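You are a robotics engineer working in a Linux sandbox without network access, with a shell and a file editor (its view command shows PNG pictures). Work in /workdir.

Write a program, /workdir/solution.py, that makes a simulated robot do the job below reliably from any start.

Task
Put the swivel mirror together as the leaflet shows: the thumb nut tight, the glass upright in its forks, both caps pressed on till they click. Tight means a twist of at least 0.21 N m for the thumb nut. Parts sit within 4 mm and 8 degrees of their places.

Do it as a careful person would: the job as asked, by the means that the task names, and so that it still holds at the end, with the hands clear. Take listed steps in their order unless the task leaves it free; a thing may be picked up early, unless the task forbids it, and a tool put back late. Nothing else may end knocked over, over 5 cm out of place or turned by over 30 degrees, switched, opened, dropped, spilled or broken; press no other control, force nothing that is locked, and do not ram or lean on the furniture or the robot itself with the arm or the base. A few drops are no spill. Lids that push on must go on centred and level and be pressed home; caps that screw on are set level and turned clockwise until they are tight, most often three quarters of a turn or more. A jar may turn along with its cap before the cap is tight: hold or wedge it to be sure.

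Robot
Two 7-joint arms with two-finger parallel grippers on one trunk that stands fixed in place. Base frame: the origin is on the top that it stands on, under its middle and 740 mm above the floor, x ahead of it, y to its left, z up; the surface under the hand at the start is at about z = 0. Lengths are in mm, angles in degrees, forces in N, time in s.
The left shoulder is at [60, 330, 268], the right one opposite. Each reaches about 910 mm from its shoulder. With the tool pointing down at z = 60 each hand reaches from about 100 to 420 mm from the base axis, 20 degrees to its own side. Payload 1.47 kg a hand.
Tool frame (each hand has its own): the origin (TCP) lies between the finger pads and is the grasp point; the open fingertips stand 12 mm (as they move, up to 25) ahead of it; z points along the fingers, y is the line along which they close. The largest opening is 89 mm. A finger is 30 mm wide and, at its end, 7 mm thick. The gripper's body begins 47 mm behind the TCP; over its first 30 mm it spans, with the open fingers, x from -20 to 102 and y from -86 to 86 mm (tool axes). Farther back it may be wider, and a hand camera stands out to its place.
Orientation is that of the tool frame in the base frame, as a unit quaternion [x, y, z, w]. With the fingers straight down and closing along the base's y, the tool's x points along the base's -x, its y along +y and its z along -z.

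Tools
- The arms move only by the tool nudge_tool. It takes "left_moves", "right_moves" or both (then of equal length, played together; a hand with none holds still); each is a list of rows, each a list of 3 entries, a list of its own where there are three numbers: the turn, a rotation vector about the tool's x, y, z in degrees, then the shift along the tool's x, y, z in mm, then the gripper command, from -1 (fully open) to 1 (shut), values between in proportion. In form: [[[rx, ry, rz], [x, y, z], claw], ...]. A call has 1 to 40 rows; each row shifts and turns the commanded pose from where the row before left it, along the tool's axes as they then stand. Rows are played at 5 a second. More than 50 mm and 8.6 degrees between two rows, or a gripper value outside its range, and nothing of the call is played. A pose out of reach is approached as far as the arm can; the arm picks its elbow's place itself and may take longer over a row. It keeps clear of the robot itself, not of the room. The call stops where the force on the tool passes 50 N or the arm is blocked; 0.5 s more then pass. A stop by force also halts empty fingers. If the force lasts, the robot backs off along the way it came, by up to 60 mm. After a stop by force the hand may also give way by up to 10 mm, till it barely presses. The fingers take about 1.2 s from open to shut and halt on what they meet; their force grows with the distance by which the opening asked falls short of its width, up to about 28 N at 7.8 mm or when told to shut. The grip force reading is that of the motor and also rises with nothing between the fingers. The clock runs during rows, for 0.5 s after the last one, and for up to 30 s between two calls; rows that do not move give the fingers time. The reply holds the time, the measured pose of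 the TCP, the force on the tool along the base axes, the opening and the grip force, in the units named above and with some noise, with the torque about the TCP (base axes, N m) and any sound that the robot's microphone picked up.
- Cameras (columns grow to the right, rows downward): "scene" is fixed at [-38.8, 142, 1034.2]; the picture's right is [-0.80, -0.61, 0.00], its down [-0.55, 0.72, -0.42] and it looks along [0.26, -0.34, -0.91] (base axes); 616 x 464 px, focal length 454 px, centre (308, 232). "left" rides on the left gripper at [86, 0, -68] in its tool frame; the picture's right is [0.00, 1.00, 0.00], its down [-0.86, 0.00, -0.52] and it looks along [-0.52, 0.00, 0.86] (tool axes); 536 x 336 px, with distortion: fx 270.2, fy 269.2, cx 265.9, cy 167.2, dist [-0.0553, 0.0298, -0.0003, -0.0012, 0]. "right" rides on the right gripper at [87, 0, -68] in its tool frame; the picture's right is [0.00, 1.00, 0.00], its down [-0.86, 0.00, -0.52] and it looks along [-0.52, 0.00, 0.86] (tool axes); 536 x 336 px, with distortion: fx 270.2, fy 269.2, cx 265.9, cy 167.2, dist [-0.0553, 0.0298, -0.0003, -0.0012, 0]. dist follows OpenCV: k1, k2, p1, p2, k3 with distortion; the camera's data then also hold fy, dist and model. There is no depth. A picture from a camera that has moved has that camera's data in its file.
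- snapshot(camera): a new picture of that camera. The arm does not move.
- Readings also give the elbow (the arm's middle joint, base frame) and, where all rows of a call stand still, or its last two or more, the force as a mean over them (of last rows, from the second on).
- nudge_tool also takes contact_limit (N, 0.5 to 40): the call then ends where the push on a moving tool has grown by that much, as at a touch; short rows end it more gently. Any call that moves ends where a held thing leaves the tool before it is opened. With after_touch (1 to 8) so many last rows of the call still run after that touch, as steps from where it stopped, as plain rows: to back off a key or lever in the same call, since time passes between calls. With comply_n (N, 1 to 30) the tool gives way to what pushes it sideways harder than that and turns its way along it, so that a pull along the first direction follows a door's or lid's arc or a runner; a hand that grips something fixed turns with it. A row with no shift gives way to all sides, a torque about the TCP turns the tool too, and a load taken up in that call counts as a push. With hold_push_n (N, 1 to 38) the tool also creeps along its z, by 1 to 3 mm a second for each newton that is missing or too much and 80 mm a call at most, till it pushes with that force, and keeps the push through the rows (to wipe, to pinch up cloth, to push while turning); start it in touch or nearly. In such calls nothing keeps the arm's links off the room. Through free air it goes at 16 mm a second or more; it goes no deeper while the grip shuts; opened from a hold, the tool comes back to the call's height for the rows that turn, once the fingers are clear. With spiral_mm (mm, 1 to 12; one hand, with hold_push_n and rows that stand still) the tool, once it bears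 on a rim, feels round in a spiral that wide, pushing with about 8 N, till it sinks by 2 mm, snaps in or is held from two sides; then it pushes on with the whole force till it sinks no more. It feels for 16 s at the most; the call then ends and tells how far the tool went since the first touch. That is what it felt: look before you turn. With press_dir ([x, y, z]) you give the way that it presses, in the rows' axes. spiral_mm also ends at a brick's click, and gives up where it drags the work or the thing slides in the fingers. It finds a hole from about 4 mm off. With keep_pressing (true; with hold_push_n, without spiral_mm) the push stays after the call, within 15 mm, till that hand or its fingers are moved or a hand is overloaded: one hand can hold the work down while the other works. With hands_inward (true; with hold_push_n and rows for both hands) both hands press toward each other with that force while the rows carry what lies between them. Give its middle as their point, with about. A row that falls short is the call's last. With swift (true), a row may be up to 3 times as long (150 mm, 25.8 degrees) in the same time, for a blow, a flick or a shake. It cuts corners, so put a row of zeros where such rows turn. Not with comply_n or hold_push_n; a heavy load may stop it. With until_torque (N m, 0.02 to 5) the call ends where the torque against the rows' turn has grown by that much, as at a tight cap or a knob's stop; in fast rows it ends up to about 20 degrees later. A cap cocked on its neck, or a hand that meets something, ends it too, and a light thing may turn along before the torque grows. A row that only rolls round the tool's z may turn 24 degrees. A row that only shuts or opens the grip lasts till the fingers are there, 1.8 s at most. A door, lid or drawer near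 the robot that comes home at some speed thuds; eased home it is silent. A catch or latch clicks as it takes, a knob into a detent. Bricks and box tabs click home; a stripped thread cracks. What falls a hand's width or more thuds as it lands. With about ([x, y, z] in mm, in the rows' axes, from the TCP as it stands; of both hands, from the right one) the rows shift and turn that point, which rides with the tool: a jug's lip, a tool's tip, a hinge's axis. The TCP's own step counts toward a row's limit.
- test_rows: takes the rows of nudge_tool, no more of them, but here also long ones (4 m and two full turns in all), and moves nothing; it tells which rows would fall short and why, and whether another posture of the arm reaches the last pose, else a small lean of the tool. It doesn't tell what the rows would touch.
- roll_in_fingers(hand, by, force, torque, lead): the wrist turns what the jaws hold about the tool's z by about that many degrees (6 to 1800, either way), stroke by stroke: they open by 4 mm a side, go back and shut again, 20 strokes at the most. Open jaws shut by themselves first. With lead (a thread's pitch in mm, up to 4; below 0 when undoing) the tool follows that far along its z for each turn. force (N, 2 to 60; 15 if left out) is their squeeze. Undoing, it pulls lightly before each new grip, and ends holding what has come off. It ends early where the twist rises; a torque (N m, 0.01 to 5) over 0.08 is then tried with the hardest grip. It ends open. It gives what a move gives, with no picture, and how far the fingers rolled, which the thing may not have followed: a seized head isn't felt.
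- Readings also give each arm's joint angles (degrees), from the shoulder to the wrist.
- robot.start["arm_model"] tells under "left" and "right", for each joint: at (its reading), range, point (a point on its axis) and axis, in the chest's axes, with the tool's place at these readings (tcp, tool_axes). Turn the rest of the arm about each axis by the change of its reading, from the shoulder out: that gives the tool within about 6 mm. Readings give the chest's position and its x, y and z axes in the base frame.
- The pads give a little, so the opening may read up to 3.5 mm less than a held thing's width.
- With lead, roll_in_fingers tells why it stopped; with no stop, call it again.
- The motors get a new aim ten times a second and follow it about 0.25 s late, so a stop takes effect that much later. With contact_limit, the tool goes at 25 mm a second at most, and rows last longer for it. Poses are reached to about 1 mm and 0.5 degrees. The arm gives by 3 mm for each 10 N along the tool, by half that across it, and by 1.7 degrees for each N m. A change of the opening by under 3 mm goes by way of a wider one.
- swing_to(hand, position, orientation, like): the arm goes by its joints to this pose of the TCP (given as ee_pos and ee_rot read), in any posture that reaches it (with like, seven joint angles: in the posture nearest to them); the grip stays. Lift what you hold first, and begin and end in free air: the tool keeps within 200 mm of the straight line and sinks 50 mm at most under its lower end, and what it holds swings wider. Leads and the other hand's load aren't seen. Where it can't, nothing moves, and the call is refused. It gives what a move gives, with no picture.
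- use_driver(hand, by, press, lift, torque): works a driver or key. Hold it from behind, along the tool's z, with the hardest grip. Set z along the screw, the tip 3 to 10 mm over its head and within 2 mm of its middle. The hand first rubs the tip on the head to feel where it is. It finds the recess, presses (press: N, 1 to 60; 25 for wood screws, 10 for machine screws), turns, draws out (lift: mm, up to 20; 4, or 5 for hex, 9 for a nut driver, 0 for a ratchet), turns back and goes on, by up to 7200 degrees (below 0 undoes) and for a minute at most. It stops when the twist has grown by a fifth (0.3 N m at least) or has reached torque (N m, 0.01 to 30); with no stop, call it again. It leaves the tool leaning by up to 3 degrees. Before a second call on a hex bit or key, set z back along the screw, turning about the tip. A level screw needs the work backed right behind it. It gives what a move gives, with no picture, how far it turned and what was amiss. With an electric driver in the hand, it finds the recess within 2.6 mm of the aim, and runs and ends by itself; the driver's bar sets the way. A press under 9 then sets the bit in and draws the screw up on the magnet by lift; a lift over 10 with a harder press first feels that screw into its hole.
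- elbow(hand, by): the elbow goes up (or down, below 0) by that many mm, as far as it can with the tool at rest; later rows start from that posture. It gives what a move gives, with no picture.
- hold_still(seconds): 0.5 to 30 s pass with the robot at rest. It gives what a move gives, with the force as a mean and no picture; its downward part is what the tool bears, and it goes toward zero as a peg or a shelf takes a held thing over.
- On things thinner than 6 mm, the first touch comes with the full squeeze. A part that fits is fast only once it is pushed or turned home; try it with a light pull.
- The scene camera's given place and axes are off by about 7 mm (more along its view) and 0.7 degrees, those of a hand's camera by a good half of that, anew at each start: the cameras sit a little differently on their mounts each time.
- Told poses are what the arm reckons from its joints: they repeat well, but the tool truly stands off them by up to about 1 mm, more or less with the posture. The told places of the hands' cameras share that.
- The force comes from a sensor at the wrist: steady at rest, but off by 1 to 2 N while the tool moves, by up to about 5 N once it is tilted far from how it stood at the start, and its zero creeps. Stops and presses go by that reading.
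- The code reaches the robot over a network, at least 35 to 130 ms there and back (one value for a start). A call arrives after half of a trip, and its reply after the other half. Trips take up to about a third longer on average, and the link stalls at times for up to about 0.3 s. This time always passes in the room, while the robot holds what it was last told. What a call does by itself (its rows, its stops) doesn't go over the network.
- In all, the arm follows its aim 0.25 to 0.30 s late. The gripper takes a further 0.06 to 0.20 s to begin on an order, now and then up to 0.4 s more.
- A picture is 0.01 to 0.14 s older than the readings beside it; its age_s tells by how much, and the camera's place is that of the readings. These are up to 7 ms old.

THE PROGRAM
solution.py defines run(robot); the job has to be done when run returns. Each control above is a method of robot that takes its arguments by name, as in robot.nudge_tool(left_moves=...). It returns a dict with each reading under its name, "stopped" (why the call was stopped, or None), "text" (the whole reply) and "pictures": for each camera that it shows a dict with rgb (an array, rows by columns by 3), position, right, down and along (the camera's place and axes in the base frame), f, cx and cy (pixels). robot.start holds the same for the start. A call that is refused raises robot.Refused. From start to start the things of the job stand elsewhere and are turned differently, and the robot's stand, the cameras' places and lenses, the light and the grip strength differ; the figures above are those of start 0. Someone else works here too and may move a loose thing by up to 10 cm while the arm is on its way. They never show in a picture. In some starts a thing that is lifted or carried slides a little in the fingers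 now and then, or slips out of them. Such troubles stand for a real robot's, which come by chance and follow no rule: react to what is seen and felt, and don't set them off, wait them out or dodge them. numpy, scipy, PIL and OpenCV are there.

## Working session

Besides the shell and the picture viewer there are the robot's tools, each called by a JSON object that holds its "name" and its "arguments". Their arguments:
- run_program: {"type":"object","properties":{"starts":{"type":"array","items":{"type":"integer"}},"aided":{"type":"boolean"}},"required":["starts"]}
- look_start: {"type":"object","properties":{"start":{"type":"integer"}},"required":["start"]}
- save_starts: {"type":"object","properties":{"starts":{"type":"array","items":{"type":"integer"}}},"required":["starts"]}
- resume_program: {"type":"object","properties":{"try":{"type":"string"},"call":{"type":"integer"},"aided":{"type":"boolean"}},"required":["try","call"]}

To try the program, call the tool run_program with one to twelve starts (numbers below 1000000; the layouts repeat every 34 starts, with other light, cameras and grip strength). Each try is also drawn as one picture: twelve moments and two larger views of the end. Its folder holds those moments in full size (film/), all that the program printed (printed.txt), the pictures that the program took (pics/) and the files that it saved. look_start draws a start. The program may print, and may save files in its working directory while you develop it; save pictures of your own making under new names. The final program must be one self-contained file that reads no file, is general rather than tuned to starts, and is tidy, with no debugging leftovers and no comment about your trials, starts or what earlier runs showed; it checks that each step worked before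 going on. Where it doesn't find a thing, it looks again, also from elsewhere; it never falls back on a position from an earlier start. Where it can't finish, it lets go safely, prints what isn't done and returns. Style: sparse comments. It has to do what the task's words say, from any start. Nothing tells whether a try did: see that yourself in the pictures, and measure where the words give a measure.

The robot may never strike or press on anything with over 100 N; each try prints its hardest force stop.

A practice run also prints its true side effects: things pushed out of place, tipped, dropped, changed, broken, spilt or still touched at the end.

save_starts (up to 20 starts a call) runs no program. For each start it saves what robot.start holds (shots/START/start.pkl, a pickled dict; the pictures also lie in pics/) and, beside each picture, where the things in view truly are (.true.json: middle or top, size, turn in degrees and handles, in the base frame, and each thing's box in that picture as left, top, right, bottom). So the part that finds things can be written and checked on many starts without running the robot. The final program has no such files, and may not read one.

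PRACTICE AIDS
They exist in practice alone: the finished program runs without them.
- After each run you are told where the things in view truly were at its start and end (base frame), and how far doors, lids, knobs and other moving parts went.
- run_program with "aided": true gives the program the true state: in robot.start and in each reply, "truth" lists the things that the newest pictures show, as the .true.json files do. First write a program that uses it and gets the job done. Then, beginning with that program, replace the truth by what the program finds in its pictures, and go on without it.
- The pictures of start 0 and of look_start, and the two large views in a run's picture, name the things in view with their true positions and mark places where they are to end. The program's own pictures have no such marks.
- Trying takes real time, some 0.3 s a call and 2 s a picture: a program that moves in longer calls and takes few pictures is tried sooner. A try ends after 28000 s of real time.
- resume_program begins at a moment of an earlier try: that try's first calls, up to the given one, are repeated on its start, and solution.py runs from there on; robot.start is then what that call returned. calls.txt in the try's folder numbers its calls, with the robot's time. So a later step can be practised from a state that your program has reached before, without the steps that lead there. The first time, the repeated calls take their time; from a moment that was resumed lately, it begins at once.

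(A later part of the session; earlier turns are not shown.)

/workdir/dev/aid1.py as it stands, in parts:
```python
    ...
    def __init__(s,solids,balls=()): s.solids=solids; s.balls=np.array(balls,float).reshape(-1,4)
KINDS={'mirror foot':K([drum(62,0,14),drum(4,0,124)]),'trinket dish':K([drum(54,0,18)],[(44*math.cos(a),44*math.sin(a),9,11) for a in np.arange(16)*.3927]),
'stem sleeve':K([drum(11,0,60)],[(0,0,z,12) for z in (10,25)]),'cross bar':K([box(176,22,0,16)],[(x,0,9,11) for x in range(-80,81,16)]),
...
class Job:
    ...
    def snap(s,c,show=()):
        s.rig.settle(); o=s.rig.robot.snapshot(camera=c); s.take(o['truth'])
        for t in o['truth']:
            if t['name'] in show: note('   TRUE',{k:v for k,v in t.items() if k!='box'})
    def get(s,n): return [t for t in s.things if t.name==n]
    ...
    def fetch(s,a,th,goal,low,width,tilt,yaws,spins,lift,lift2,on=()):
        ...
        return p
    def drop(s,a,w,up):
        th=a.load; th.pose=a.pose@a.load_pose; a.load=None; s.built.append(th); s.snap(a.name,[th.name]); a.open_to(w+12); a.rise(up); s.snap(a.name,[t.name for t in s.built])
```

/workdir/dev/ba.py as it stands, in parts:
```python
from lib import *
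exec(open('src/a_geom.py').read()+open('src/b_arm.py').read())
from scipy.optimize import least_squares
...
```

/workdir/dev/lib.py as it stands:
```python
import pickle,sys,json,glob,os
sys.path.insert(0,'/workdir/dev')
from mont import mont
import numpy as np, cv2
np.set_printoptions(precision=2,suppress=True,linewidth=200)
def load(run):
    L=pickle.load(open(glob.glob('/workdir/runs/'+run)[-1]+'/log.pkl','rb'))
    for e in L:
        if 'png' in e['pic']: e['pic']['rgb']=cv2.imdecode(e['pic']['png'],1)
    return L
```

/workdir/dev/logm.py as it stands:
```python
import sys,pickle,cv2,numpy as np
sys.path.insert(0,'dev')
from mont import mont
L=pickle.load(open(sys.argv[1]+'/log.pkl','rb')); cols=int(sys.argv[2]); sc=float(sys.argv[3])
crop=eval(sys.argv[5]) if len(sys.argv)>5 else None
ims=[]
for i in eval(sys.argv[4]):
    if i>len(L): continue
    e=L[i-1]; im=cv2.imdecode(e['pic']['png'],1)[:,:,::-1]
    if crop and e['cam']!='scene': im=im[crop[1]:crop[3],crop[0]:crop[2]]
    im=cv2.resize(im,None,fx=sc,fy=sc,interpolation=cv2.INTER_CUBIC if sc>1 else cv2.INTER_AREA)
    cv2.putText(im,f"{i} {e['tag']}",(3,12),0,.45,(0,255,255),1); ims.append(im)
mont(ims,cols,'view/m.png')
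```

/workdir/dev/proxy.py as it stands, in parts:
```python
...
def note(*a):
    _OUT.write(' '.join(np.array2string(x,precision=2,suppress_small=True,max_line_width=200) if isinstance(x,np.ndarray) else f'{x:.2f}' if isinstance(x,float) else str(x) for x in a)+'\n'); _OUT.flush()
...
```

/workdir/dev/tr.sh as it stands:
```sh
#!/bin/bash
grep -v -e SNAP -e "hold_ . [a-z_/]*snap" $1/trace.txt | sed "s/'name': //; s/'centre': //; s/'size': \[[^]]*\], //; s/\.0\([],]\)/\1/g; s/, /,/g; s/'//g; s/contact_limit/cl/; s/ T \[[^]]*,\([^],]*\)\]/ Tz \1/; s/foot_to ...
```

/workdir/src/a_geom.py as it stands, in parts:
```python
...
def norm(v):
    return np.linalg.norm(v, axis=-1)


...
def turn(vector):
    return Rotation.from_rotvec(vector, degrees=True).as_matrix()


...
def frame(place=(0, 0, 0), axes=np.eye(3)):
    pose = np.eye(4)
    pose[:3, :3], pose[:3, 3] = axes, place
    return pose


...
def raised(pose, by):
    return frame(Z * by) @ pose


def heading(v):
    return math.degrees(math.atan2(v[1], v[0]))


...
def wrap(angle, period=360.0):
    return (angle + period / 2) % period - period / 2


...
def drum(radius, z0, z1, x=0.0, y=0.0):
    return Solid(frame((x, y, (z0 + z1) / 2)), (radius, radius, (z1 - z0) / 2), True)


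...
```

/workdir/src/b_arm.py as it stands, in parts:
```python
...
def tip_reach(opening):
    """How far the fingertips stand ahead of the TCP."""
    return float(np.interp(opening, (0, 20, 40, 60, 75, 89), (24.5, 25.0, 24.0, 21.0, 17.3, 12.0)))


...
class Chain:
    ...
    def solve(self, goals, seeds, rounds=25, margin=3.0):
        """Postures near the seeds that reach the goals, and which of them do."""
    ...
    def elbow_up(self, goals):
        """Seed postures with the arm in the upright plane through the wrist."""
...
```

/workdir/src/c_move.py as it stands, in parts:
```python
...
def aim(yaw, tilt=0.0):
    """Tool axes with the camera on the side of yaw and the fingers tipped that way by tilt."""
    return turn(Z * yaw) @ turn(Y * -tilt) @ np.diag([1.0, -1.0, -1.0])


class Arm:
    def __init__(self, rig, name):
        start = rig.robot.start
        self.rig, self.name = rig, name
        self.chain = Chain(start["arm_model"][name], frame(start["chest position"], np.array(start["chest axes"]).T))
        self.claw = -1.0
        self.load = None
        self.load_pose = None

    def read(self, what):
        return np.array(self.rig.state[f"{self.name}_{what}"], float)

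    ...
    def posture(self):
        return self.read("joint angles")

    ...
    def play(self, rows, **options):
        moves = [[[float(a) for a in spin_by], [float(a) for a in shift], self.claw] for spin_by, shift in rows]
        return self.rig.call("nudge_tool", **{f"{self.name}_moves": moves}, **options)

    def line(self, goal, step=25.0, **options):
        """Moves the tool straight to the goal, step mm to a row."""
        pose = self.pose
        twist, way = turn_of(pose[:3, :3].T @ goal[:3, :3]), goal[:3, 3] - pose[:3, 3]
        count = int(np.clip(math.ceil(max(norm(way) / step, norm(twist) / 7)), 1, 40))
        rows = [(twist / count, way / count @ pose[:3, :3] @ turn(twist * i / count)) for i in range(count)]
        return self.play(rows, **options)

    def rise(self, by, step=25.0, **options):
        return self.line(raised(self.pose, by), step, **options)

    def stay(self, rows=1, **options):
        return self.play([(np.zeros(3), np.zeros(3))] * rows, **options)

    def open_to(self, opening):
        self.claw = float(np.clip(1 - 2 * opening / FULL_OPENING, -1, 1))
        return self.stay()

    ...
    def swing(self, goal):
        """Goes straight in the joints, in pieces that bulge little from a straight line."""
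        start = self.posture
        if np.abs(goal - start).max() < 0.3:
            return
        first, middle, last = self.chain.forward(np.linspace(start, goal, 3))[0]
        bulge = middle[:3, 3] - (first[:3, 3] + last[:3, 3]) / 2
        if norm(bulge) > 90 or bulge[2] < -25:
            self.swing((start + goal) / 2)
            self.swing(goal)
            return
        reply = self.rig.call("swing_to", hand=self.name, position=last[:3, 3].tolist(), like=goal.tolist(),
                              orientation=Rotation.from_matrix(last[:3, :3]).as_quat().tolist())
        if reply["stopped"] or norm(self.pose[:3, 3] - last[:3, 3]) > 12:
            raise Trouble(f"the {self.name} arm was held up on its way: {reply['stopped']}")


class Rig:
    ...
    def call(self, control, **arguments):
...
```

View /workdir/view/m.png

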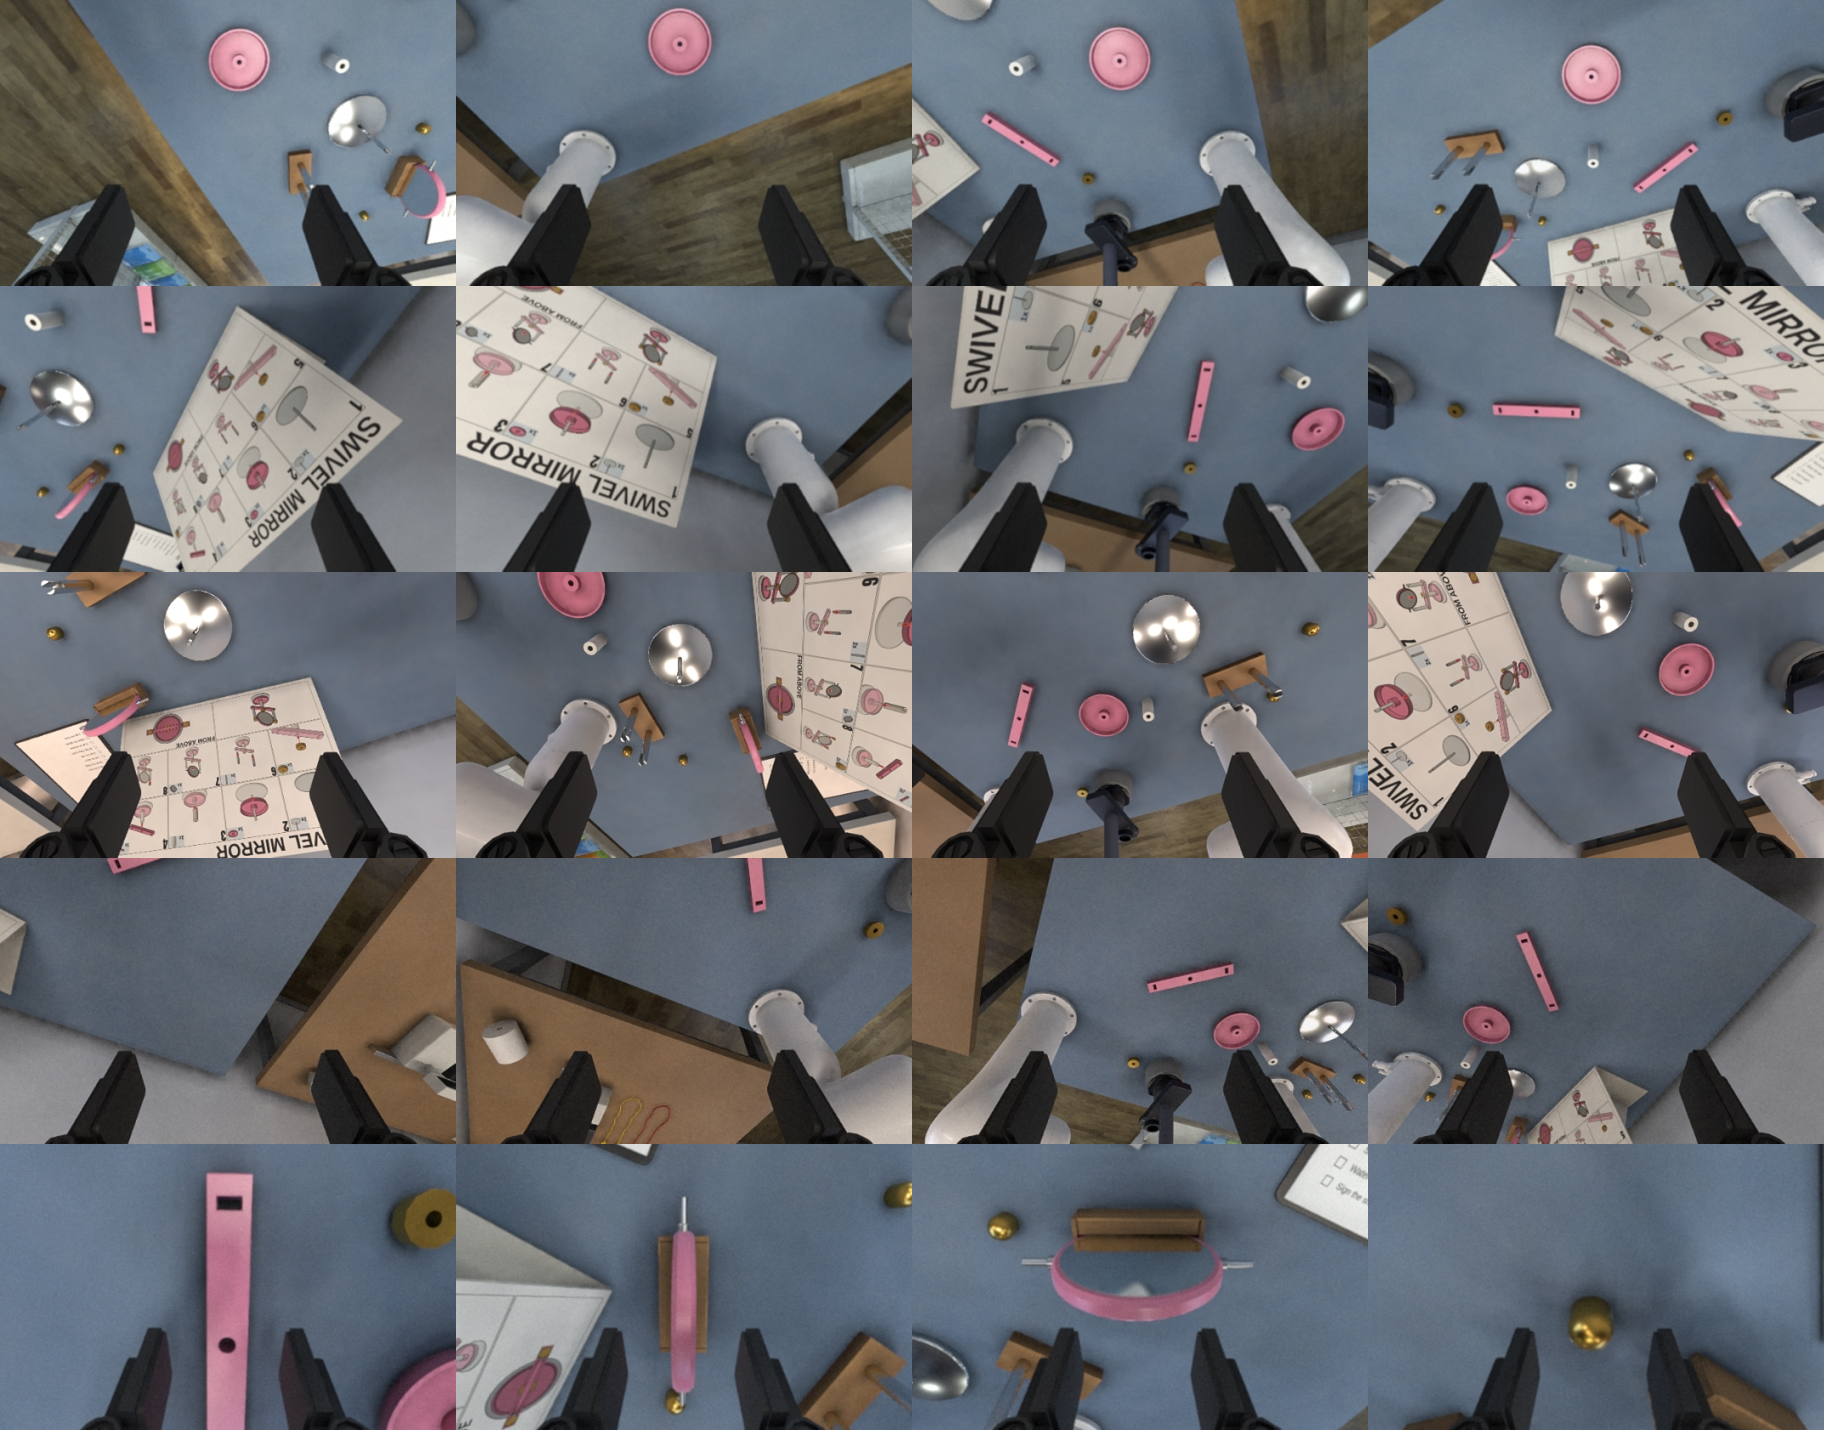

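```bash
cd /workdir
python3 - <<'E'
s=open('src/b_arm.py').read()
s=s.replace("(0, 20, 40, 60, 75, 89), (24.5, 25.0, 24.0, 21.0, 17.3, 12.0)","(0, 20, 44, 66, 89), (23.6, 24.0, 22.5, 18.5, 11.0)")
open('src/b_arm.py','w').write(s)
s=open('src/c_move.py').read()
s=s.replace("""        self.load_pose = None

""","""        self.load_pose = None
        self.aimed = self.pose

""")
s=s.replace("""        return self.rig.call("nudge_tool", **{f"{self.name}_moves": moves}, **options)
""","""        reply = self.rig.call("nudge_tool", **{f"{self.name}_moves": moves}, **options)
        for spin_by, shift in rows:
            self.aimed = self.aimed @ frame(shift, turn(spin_by))
        if reply["stopped"] or "hold_push_n" in options or "comply_n" in options:
            self.aimed = self.pose
        return reply
""")
s=s.replace("""        pose = self.pose
        twist, way""","""        if norm(self.aimed[:3, 3] - self.pose[:3, 3]) > 3:
            self.aimed = self.pose
        pose = self.aimed
        twist, way""")
s=s.replace("""        if reply["stopped"] or norm(self.pose""","""        self.aimed = last
        if reply["stopped"] or norm(self.pose""")
open('src/c_move.py','w').write(s)
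s=open('dev/aid1.py').read()
s=s.replace("drum(62,0,14)","drum(62,0,17)")
s=s.replace("def drop(s,a,w,up):\n        th=a.load;","def drop(s,a,w,up):\n        th=a.load; th.done=True;")
open('dev/aid1.py','w').write(s)
E
cat > dev/aid2.py <<'E'
def run(robot):
    j=Job(robot); rig=j.rig; L,a=rig.arms
    for x in rig.arms: x.rise(345-x.pose[2,3],45)
    T=frame((300,400,370),aim(0)); L.swing(L.chain.solve(T,L.chain.elbow_up(T[None]))[0][0])
    T=frame((400,-300,370),aim(0)); a.swing(a.chain.solve(T,a.chain.elbow_up(T[None]))[0][0]); j.snap('right'); j.snap('scene')
    foot=j.get('mirror foot')[0]; j.built=[foot]; A=list(range(0,360,15)); fx=lambda:foot.pose[:2,3]
    bottom=lambda:(a.pose@a.load_pose)[2,3]
    def onto(p,z0,top=124,tol=2,sp=2.5):
        a.line(raised(p,top+4-z0)); j.snap(a.name,[a.load.name])
        for i in range(4):
            o=a.rise(z0-3-bottom(),5,contact_limit=4); note('bottom at',bottom())
            if bottom()<z0+tol: break
            a.stay(3,hold_push_n=5,spiral_mm=sp,press_dir=(-a.pose[2,:3]).tolist()); note('bottom at',bottom())
            if bottom()<z0+tol: break
        return bottom()
    p=j.fetch(a,j.get('trinket dish')[0],frame((*fx(),18)),6.5,24,42,A,A,60,125); z=onto(p,18); j.drop(a,24,125)
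    p=j.fetch(a,j.get('stem sleeve')[0],frame((*fx(),36)),32,22,0,A,A,60,110); z=onto(p,36); j.drop(a,22,80)
    bar=j.get('cross bar')[0]
    p=j.fetch(a,bar,frame((*fx(),96),turn(Z*110)),2,22,0,[0,180],[0,180],60,55); z=onto(p,96); j.drop(a,22,70)
    nut=j.get('thumb nut')[0]
    p=j.fetch(a,nut,frame((*fx(),112)),3,30,0,A,A,60,40)
    for dx,dy in[(0,0)]+[(r*math.cos(k*1.047+r),r*math.sin(k*1.047+r)) for r in(.8,1.5) for k in range(6)]:
        a.line(frame((dx,dy,15))@p); a.rise(-11,2,contact_limit=3); note('peck',dx,dy,(a.pose@a.load_pose)[:3,3])
        if bottom()<123: break
    j.snap(a.name,['thumb nut']); a.load=None; j.built.append(nut)
    for i in range(12):
        n=int((165-a.chain.sense*a.posture[6])/15)
        o=a.play([(Z*15,Z*15*1.25/360)]*n,until_torque=.3,hold_push_n=4); j.snap(a.name,['thumb nut','cross bar','mirror foot'])
        if o['stopped'] or nut.pose[2,3]<112.5: break
        a.open_to(42); n=int((165+a.chain.sense*a.posture[6])/23.5); a.play([(Z*-23.5,Z*0)]*n); a.open_to(0)
    for push in(4,15,25):
        a.open_to(42); a.play([(Z*-23.5,Z*0)]*5); a.open_to(0)
        a.play([(Z*4,Z*0)]*25,until_torque=.35,hold_push_n=push); j.snap(a.name,['thumb nut','cross bar','mirror foot'])
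    a.open_to(42); a.rise(70); j.snap(a.name,['thumb nut','cross bar','mirror foot'])
    posts=j.get('fork post')
    for th,sg in zip(posts,(1,-1)):
        p=j.fetch(a,th,bar.pose@frame((74*sg,0,1)),62,16,0,[90,270],[0,180],75,40,on=j.get('post holder')); z=onto(p,97,112,6); j.drop(a,16,75)
    m=j.get('round mirror')[0]
    p=j.fetch(a,m,bar.pose@frame((0,0,z+115-22-60-96)),92,14,0,[0,180],[0,180],60,45,on=j.get('mirror holder')); onto(p,z+115-22-60,z+115-57,8); j.drop(a,14,50)
    for th,sg in zip(j.get('post cap'),(1,-1)):
        p=j.fetch(a,th,bar.pose@frame((74*sg,0,z+115-12-96)),3,23,0,A,A,60,30)
        y=min([heading(bar.pose[:3,0])+k for k in(0,180)],key=lambda y:abs(wrap(y-heading(p[:3,0])))); p[:3,:3]=aim(y); a.line(raised(p,30))
        onto(p,z+115-12,z+115,10.5); j.snap(a.name,['post cap'])
        for f in(8,12,16,20,25):
            o=a.stay(6,hold_push_n=f); note('bottom',bottom())
            if 'click' in o['text']: break
        j.drop(a,23,70)
    j.snap('scene',[t.name for t in j.built])
E
cat src/a_geom.py src/b_arm.py src/c_move.py dev/aid1.py dev/aid2.py dev/proxy.py > solution.py
```

```text
(no output)
```

{"name": "run_program", "arguments": {"starts": [23,18,24,26], "aided": true}}

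```text
start 23: the program ran to its end; ended at 249 s after 177 calls; force stops 0; side effects: none; picture: runs/008_start23/film.png
truly, at the start (base frame, mm): mirror foot middle [407.0, -80.0, 62.0], turned -173.0 degrees; trinket dish middle [181.0, 17.0, 9.0], turned -86.0 degrees; stem sleeve middle [153.0, -81.0, 30.0], turned 98.0 degrees; cross bar middle [387.0, -234.0, 8.0], turned -176.0 degrees; fork post middle [216.0, -214.0, 61.0], turned -119.0 degrees; fork post middle [185.0, -270.0, 61.0], turned -119.0 degrees; round mirror middle [399.0, -389.0, 64.0], turned -95.0 degrees; thumb nut middle [400.0, 196.0, 8.0], turned 155.0 degrees; post cap middle [506.0, -310.0, 11.0], turned 129.0 degrees; post cap middle [342.0, -599.0, 11.0], turned -24.0 degrees; mirror holder middle [399.0, -389.0, 15.0], turned -95.0 degrees; leaflet middle [669.0, -29.0, 133.0], turned -85.0 degrees; clipboard middle [630.0, -630.0, 9.0], turned -96.0 degrees; post holder middle [200.0, -242.0, 9.0], turned -119.0 degrees
truly, at the end (base frame, mm): mirror foot middle [409.0, -79.0, 62.0], turned -177.0 degrees; trinket dish middle [410.0, -78.0, 27.0], turned 149.0 degrees; stem sleeve middle [409.0, -79.0, 66.0], turned 23.0 degrees; cross bar middle [410.0, -79.0, 104.0], turned -156.0 degrees; fork post middle [216.0, -214.0, 61.0], turned -119.0 degrees; fork post middle [185.0, -270.0, 61.0], turned -119.0 degrees; round mirror middle [399.0, -389.0, 64.0], turned -95.0 degrees; thumb nut middle [409.0, -79.0, 119.0], turned 134.0 degrees; post cap middle [506.0, -310.0, 11.0], turned 129.0 degrees; post cap middle [342.0, -599.0, 11.0], turned -24.0 degrees; leaflet middle [669.0, -29.0, 133.0], turned -85.0 degrees; post holder middle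 [200.0, -242.0, 9.0], turned -119.0 degrees; mirror holder middle [399.0, -389.0, 15.0], turned -95.0 degrees
CRASH Traceback (most recent call last):
  File "solution.py", line 568, in run
    try: _run(_Proxy(robot))
         ~~~~^^^^^^^^^^^^^^^
  File "solution.py", line 522, in run
    p=j.fetch(a,th,bar.pose@frame((74*sg,0,1)),62,16,0,[90,270],[0,180],75,40,on=j.get('post holder')); z=onto(p,97,112,6); j.drop(a,16,75)
  File "solution.py", line 478, in fetch
    note('== fetch',th.name,best[0]); _,g,q,p,q2,hold=best
                            ~~~~^^^
TypeError: 'NoneType' object is not subscriptable

start 18: the program ran to its end; ended at 266 s after 181 calls; force stops 0; side effects: none; picture: runs/008_start18/film.png
truly, at the start (base frame, mm): mirror foot middle [414.0, -185.0, 62.0], turned -34.0 degrees; trinket dish middle [201.0, -167.0, 9.0], turned -63.0 degrees; stem sleeve middle [167.0, 35.0, 30.0], turned -14.0 degrees; cross bar middle [450.0, 99.0, 8.0], turned 60.0 degrees; fork post middle [234.0, -424.0, 61.0], turned -119.0 degrees; fork post middle [203.0, -480.0, 61.0], turned -119.0 degrees; round mirror middle [354.0, -457.0, 64.0], turned -115.0 degrees; thumb nut middle [263.0, 81.0, 8.0], turned 153.0 degrees; post cap middle [436.0, -514.0, 11.0], turned 146.0 degrees; post cap middle [411.0, -644.0, 11.0], turned 95.0 degrees; leaflet middle [631.0, -291.0, 133.0], turned -91.0 degrees; post holder middle [218.0, -452.0, 9.0], turned -119.0 degrees
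truly, at the end (base frame, mm): mirror foot middle [416.0, -184.0, 62.0], turned -13.0 degrees; trinket dish middle [416.0, -184.0, 27.0], turned -37.0 degrees; stem sleeve middle [416.0, -184.0, 66.0], turned -162.0 degrees; cross bar middle [416.0, -184.0, 104.0], turned -27.0 degrees; fork post middle [234.0, -424.0, 61.0], turned -119.0 degrees; fork post middle [203.0, -480.0, 61.0], turned -119.0 degrees; round mirror middle [354.0, -457.0, 64.0], turned -115.0 degrees; thumb nut middle [416.0, -184.0, 119.0], turned 116.0 degrees; post cap middle [436.0, -514.0, 11.0], turned 146.0 degrees; leaflet middle [631.0, -291.0, 133.0], turned -91.0 degrees; mirror holder middle [353.0, -457.0, 15.0], turned -115.0 degrees; post holder middle [218.0, -452.0, 9.0], turned -119.0 degrees
CRASH Traceback (most recent call last):
  File "solution.py", line 568, in run
    try: _run(_Proxy(robot))
         ~~~~^^^^^^^^^^^^^^^
  File "solution.py", line 522, in run
    p=j.fetch(a,th,bar.pose@frame((74*sg,0,1)),62,16,0,[90,270],[0,180],75,40,on=j.get('post holder')); z=onto(p,97,112,6); j.drop(a,16,75)
  File "solution.py", line 478, in fetch
    note('== fetch',th.name,best[0]); _,g,q,p,q2,hold=best
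                            ~~~~^^^
TypeError: 'NoneType' object is not subscriptable

start 24: the program ran to its end; ended at 26 s after 21 calls; force stops 0; side effects: none; picture: runs/008_start24/film.png
truly, at the start (base frame, mm): mirror foot middle [394.0, -233.0, 62.0], turned 103.0 degrees; trinket dish middle [181.0, -261.0, 9.0], turned 79.0 degrees; stem sleeve middle [270.0, 166.0, 30.0], turned -82.0 degrees; cross bar middle [440.0, 98.0, 8.0], turned -73.0 degrees; fork post middle [274.0, -377.0, 61.0], turned -79.0 degrees; fork post middle [285.0, -440.0, 61.0], turned -79.0 degrees; round mirror middle [379.0, -442.0, 64.0], turned -104.0 degrees; post cap middle [328.0, -569.0, 11.0], turned -81.0 degrees; post cap middle [278.0, -286.0, 11.0], turned 66.0 degrees; leaflet middle [637.0, -172.0, 133.0], turned -89.0 degrees; mirror holder middle [379.0, -443.0, 15.0], turned -104.0 degrees; post holder middle [279.0, -409.0, 9.0], turned -79.0 degrees
truly, at the end (base frame, mm): mirror foot middle [394.0, -233.0, 62.0], turned 103.0 degrees; trinket dish middle [122.0, -334.0, 9.0], turned 80.0 degrees; cross bar middle [440.0, 98.0, 8.0], turned -73.0 degrees; fork post middle [274.0, -377.0, 61.0], turned -79.0 degrees; fork post middle [285.0, -440.0, 61.0], turned -79.0 degrees; round mirror middle [379.0, -442.0, 64.0], turned -104.0 degrees; post cap middle [328.0, -569.0, 11.0], turned -81.0 degrees; post cap middle [278.0, -286.0, 11.0], turned 66.0 degrees; post holder middle [279.0, -409.0, 9.0], turned -79.0 degrees; mirror holder middle [379.0, -443.0, 15.0], turned -104.0 degrees
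CRASH  ~~~~~~^^^^^^
  File "solution.py", line 341, in rise
    return self.line(raised(self.pose, by), step, **options)
           ~~~~~~~~~^^^^^^^^^^^^^^^^^^^^^^^^^^^^^^^^^^^^^^^^
  File "solution.py", line 338, in line
    return self.play(rows, **options)
           ~~~~~~~~~^^^^^^^^^^^^^^^^^
  File "solution.py", line 323, in play
    reply = self.rig.call("nudge_tool", **{f"{self.name}_moves": moves}, **options)
  File "solution.py", line 415, in call
    raise Slipped(f"the {arm.load.name} slipped out of the {arm.name} hand")
<run_path>.Slipped: the trinket dish slipped out of the right hand

start 26: the program ran to its end; ended at 34 s after 25 calls; force stops 0; side effects: model dish is still touched; picture: runs/008_start26/film.png
truly, at the start (base frame, mm): mirror foot middle [242.0, -211.0, 62.0], turned 25.0 degrees; trinket dish middle [285.0, -27.0, 9.0], turned -60.0 degrees; stem sleeve middle [420.0, -167.0, 30.0], turned -135.0 degrees; fork post middle [241.0, -348.0, 61.0], turned -77.0 degrees; fork post middle [256.0, -410.0, 61.0], turned -77.0 degrees; round mirror middle [393.0, -379.0, 64.0], turned -106.0 degrees; thumb nut middle [376.0, 130.0, 8.0], turned 92.0 degrees; post cap middle [346.0, -565.0, 11.0], turned 63.0 degrees; post cap middle [191.0, -513.0, 11.0], turned -6.0 degrees; leaflet middle [621.0, -121.0, 133.0], turned -79.0 degrees
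truly, at the end (base frame, mm): mirror foot middle [242.0, -211.0, 62.0], turned 25.0 degrees; trinket dish middle [195.0, -147.0, 217.0], turned -176.0 degrees; stem sleeve middle [420.0, -167.0, 30.0], turned -135.0 degrees; cross bar middle [131.0, 168.0, 8.0], turned -67.0 degrees; fork post middle [241.0, -348.0, 61.0], turned -77.0 degrees; fork post middle [256.0, -410.0, 61.0], turned -77.0 degrees; round mirror middle [393.0, -379.0, 64.0], turned -106.0 degrees; thumb nut middle [376.0, 130.0, 8.0], turned 92.0 degrees; post cap middle [346.0, -565.0, 11.0], turned 63.0 degrees; post cap middle [191.0, -513.0, 11.0], turned -6.0 degrees; post holder middle [248.0, -379.0, 9.0], turned -77.0 degrees; mirror holder middle [393.0, -379.0, 15.0], turned -106.0 degrees; leaflet middle [621.0, -121.0, 133.0], turned -79.0 degrees
CRASH File "solution.py", line 458, in travel
    for x in r: a.swing(x)
                ~~~~~~~^^^
  File "solution.py", line 392, in swing
    self.swing(goal)
    ~~~~~~~~~~^^^^^^
  File "solution.py", line 394, in swing
    reply = self.rig.call("swing_to", hand=self.name, position=last[:3, 3].tolist(), like=goal.tolist(),
                          orientation=Rotation.from_matrix(last[:3, :3]).as_quat().tolist())
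  File "solution.py", line 412, in call
    raise Trouble(f"{control} was refused: {refusal}") from None
<run_path>.Trouble: swing_to was refused: it found no way there; nothing moved
```

```bash
cd /workdir; dev/tr.sh runs/008_start23 200 | sed -n '/fetch thumb/,$p' | tail -n +12 | grep -v -e open_to -e "nudge r  " -e "TRUE {mirror foot"  -e "TRUE {cross" | head -8; dev/tr.sh runs/008_start23 200 | sed -n '/peck/,$p' | grep -e until_ -e TRUE | sed 's/   TRUE//; s/,tilt.*//' | paste - - - - | cut -c1-330; echo; dev/tr.sh runs/008_start18 200 | grep -e onto -e peck | cut -c1-150; dev/tr.sh runs/008_start26 330| grep -B3 REFUSED;  grep -B2 REFUSED runs/007_start31/trace.txt | cut -c1-300
```

```text
#110 132/275 swing r fetch/travel/swing dq 3 q [38,-4,-2,130,0,54,6] [407.2,-78.8,178.2] F [0,0,-0.5] Tz 0 op 27.60 27.80 
   TRUE {thumb nut,[407,-79,159],yaw: 143,tilt: 0,z: [151,167]}
#113 135/281 nudge r line  [406.9,-80.3,153] F [-0.3,0.4,-0.3] Tz 0 op 27.60 27.50 
#114 136/286 nudge r rise/line {cl: 3} [406.8,-79.8,146.6] F [-0.4,1.5,-0.6] Tz 0.01 op 27.60 27.60 STOP row 6 (right hand): touch
peck 0 0 [406.7  -79.83 120.23]
   TRUE {thumb nut,[407,-80,127],yaw: 143,tilt: 0,z: [119,134]}
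   TRUE {thumb nut,[407,-80,126],yaw: -7,tilt: 0,z: [119,134]}
   TRUE {thumb nut,[407,-79,125],yaw: 28,tilt: 0,z: [118,133]}
 {thumb nut,[407,-80,127],yaw: 143	#117 140/300 nudge r  {until_torque: 0.3,hold_push_n: 4} [405.9,-80.6,145.9] F [-4.6,-1.7,3.6] Tz 0.03 op 27.60 27.80 	 {mirror foot,[407,-80,62],yaw: -173	 {cross bar,[406,-79,104],yaw: -70
 {thumb nut,[407,-80,126],yaw: -7	#123 152/333 nudge r  {until_torque: 0.3,hold_push_n: 4} [406.8,-79.1,142.4] F [-0.7,1,3.1] Tz 0.03 op 27.60 27.40 	 {mirror foot,[407,-79,62],yaw: -173	 {cross bar,[406,-79,104],yaw: -70
 {thumb nut,[407,-79,125],yaw: 28	#129 164/364 nudge r  {until_torque: 0.3,hold_push_n: 4} [406.2,-80.2,138.5] F [-3.4,-1.7,3.8] Tz 0.02 op 27.60 27.50 	 {mirror foot,[407,-79,62],yaw: -173	 {cross bar,[407,-79,104],yaw: -70
 {thumb nut,[407,-79,124],yaw: 88	#135 176/406 nudge r  {until_torque: 0.3,hold_push_n: 4} [409.2,-78.7,136.1] F [2.1,1.1,4.7] Tz 0.09 op 27.60 28.00 	 {mirror foot,[409,-79,62],yaw: -177	 {cross bar,[409,-79,104],yaw: 14
 {thumb nut,[409,-79,123],yaw: 122	#141 188/469 nudge r  {until_torque: 0.3,hold_push_n: 4} [405.4,-78.5,136.2] F [-1.8,3.1,2.2] Tz 0.1 op 27.60 28.20 	 {mirror foot,[407,-77,62],yaw: 169	 {cross bar,[406,-77,104],yaw: 6
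 {thumb nut,[407,-77,122],yaw: 174	#147 200/518 nudge r  {until_torque: 0.3,hold_push_n: 4} [408.6,-78.1,136.3] F [2,3.3,3] Tz 0.05 op 27.60 28.00 	 {mirror foot,[409,-78,62],yaw: 166	 {cross bar,[409,-79,104],yaw: 71
 {thumb nut,[409,-78,121],yaw: -150	#153 212/574 nudge r  {until_torque: 0.3,hold_push_n: 4} [408.5,-79.2,131.2] F [-0.3,-0.7,5.2] Tz 0.01 op 27.60 28.00 	 {mirror foot,[409,-78,62],yaw: 166	 {cross bar,[409,-78,104],yaw: 74
 {thumb nut,[409,-78,120],yaw: -92	#159 224/625 nudge r  {until_torque: 0.35,hold_push_n: 4} [408.8,-77.4,128.1] F [1.9,2.1,4.9] Tz 0.03 op 29.50 27.50 	 {mirror foot,[409,-79,62],yaw: 166	 {cross bar,[410,-79,104],yaw: 95
 {thumb nut,[409,-79,120],yaw: 168	#165 235/672 nudge r  {until_torque: 0.35,hold_push_n: 15} [408.1,-78.5,123.1] F [-0.7,-0.1,1] Tz -0.01 op 27.10 27.70 STOP row 19 (right hand): the torque grew by the amount asked	 {mirror foot,[409,-79,62],yaw: 166	 {cross bar,[409,-79,104],yaw: 136
 {thumb nut,[409,-79,119],yaw: 105	#171 244/711 nudge r  {until_torque: 0.35,hold_push_n: 25} [412.5,-77.5,99.4] F [0.2,-0.8,0.9] Tz 0.05 op 24.00 28.10 STOP row 12 (right hand): the torque grew by the amount asked	 {mirror foot,[409,-79,62],yaw: -177	 {cross bar,[410,-79,104],yaw: -156
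 {thumb nut,[409,-79,119],yaw: 134	 {mirror foot,[409,-79,62],yaw: -177	 {cross bar,[410,-79,104],yaw: -156	 {thumb nut,[409,-79,119],yaw: 134

#29 36/66 nudge r onto/line  [412.7,-179.8,162.1] F [0.2,0.5,-0.2] Tz -0.03 op 23.20 26.90 
#32 39/73 nudge r onto/rise/line {cl: 4} [413.1,-179.6,145.1] F [0.2,0.5,-0.4] Tz -0.04 op 22.90 27.20 STOP row 5 (right hand): touch
#33 51/99 nudge r onto/stay {hold_push_n: 5,spiral_mm: 2.5,press_dir: ..} [412.4,-179.4,65.2] F [0.1,0.7,-0.1] Tz -0.02 op 22.90 26.70 
#34 53/103 nudge r onto/rise/line {cl: 4} [412.3,-179.7,51.4] F [-0.1,0.7,0.4] Tz -0.04 op 22.90 27.20 STOP row 4 (right hand): touch
#57 76/146 nudge r onto/line  [414.3,-184.6,184.7] F [-0.2,0.2,0] Tz 0.01 op 22.00 26.60 
#60 82/161 nudge r onto/rise/line {cl: 4} [414.7,-184.2,91.8] F [-0.3,0.3,0.7] Tz 0 op 22.00 26.60 STOP row 20 (right hand): touch
#83 105/206 nudge r onto/line  [413.6,-184.6,153.5] F [0.1,0.5,-0.3] Tz 0.01 op 22.00 27.10 
#86 108/214 nudge r onto/rise/line {cl: 4} [414.2,-184.4,138.2] F [-0.8,0.3,0.7] Tz 0.01 op 22.00 27.00 STOP row 5 (right hand): touch
#87 113/230 nudge r onto/stay {hold_push_n: 5,spiral_mm: 2.5,press_dir: ..} [413.4,-184.5,122.3] F [-0.2,0.4,0.8] Tz 0 op 22.00 26.80 STOP row 3 (righ
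peck 0 0 [ 414.29 -185.2   119.83]
    p=j.fetch(a,th,bar.pose@frame((74*sg,0,1)),62,16,0,[90,270],[0,180],75,40,on=j.get(post holder)); z=onto(p,97,112,6); j.drop(a,16,75)
   TRUE {trinket dish,[284,-27,69],yaw: -60,tilt: 0,z: [60,78]}
#23 30/51 swing r fetch/travel/swing dq 1 q [24,-6,7,123,36,88,-129] [289.6,-29.5,259.8] F [-0.8,1.8,1.2] Tz 0.11 op 23.20 20.90 
#24 34/59 swing r travel/swing/swing dq 1 q [40,-27,12,139,4,88,-7] [206.8,-131.1,233.3] F [-1,-1.7,-0.1] Tz -0.02 op 23.20 21.10 
#25 swing_to REFUSED it found no way there; nothing moved {hand: right,position: [238.32982197942104,-207.33149018925383,259.99995310094374],like: [57.10594693754463,-47.63300414130992,14.996936566017943,155.6118555097242,-27.758373469624257,87.96982800809754,115.97231877787306],orientation: [0.8625155225343158,-0.35726671461364
#2 2/3 nudge r survey/rise/line  [68.0, -729.9, 345.0] F [-0.1, 0.0, -0.1] T [0.0, -0.02, 0.0] op 88.80 0.00 
#3 5/7 swing r survey/swing/swing dq 0 q [-33, -25, -1, 119, 0, 86, -22] [346.5, -528.7, 361.5] F [0.1, 0.2, -0.1] T [-0.03, 0.01, 0.0] op 88.80 0.00 
#4 swing_to REFUSED it found no way there; nothing moved {'hand': 'right', 'position': [339.9551157940829, -230.01606124336558, 369.9896866417063], 'like': [19.672240611674052, -34.14861297610015, 0.019078422668806102, 124.24271444281158, 0.0024306035560688393, 89.90496840886233, -135.33437698446448
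```

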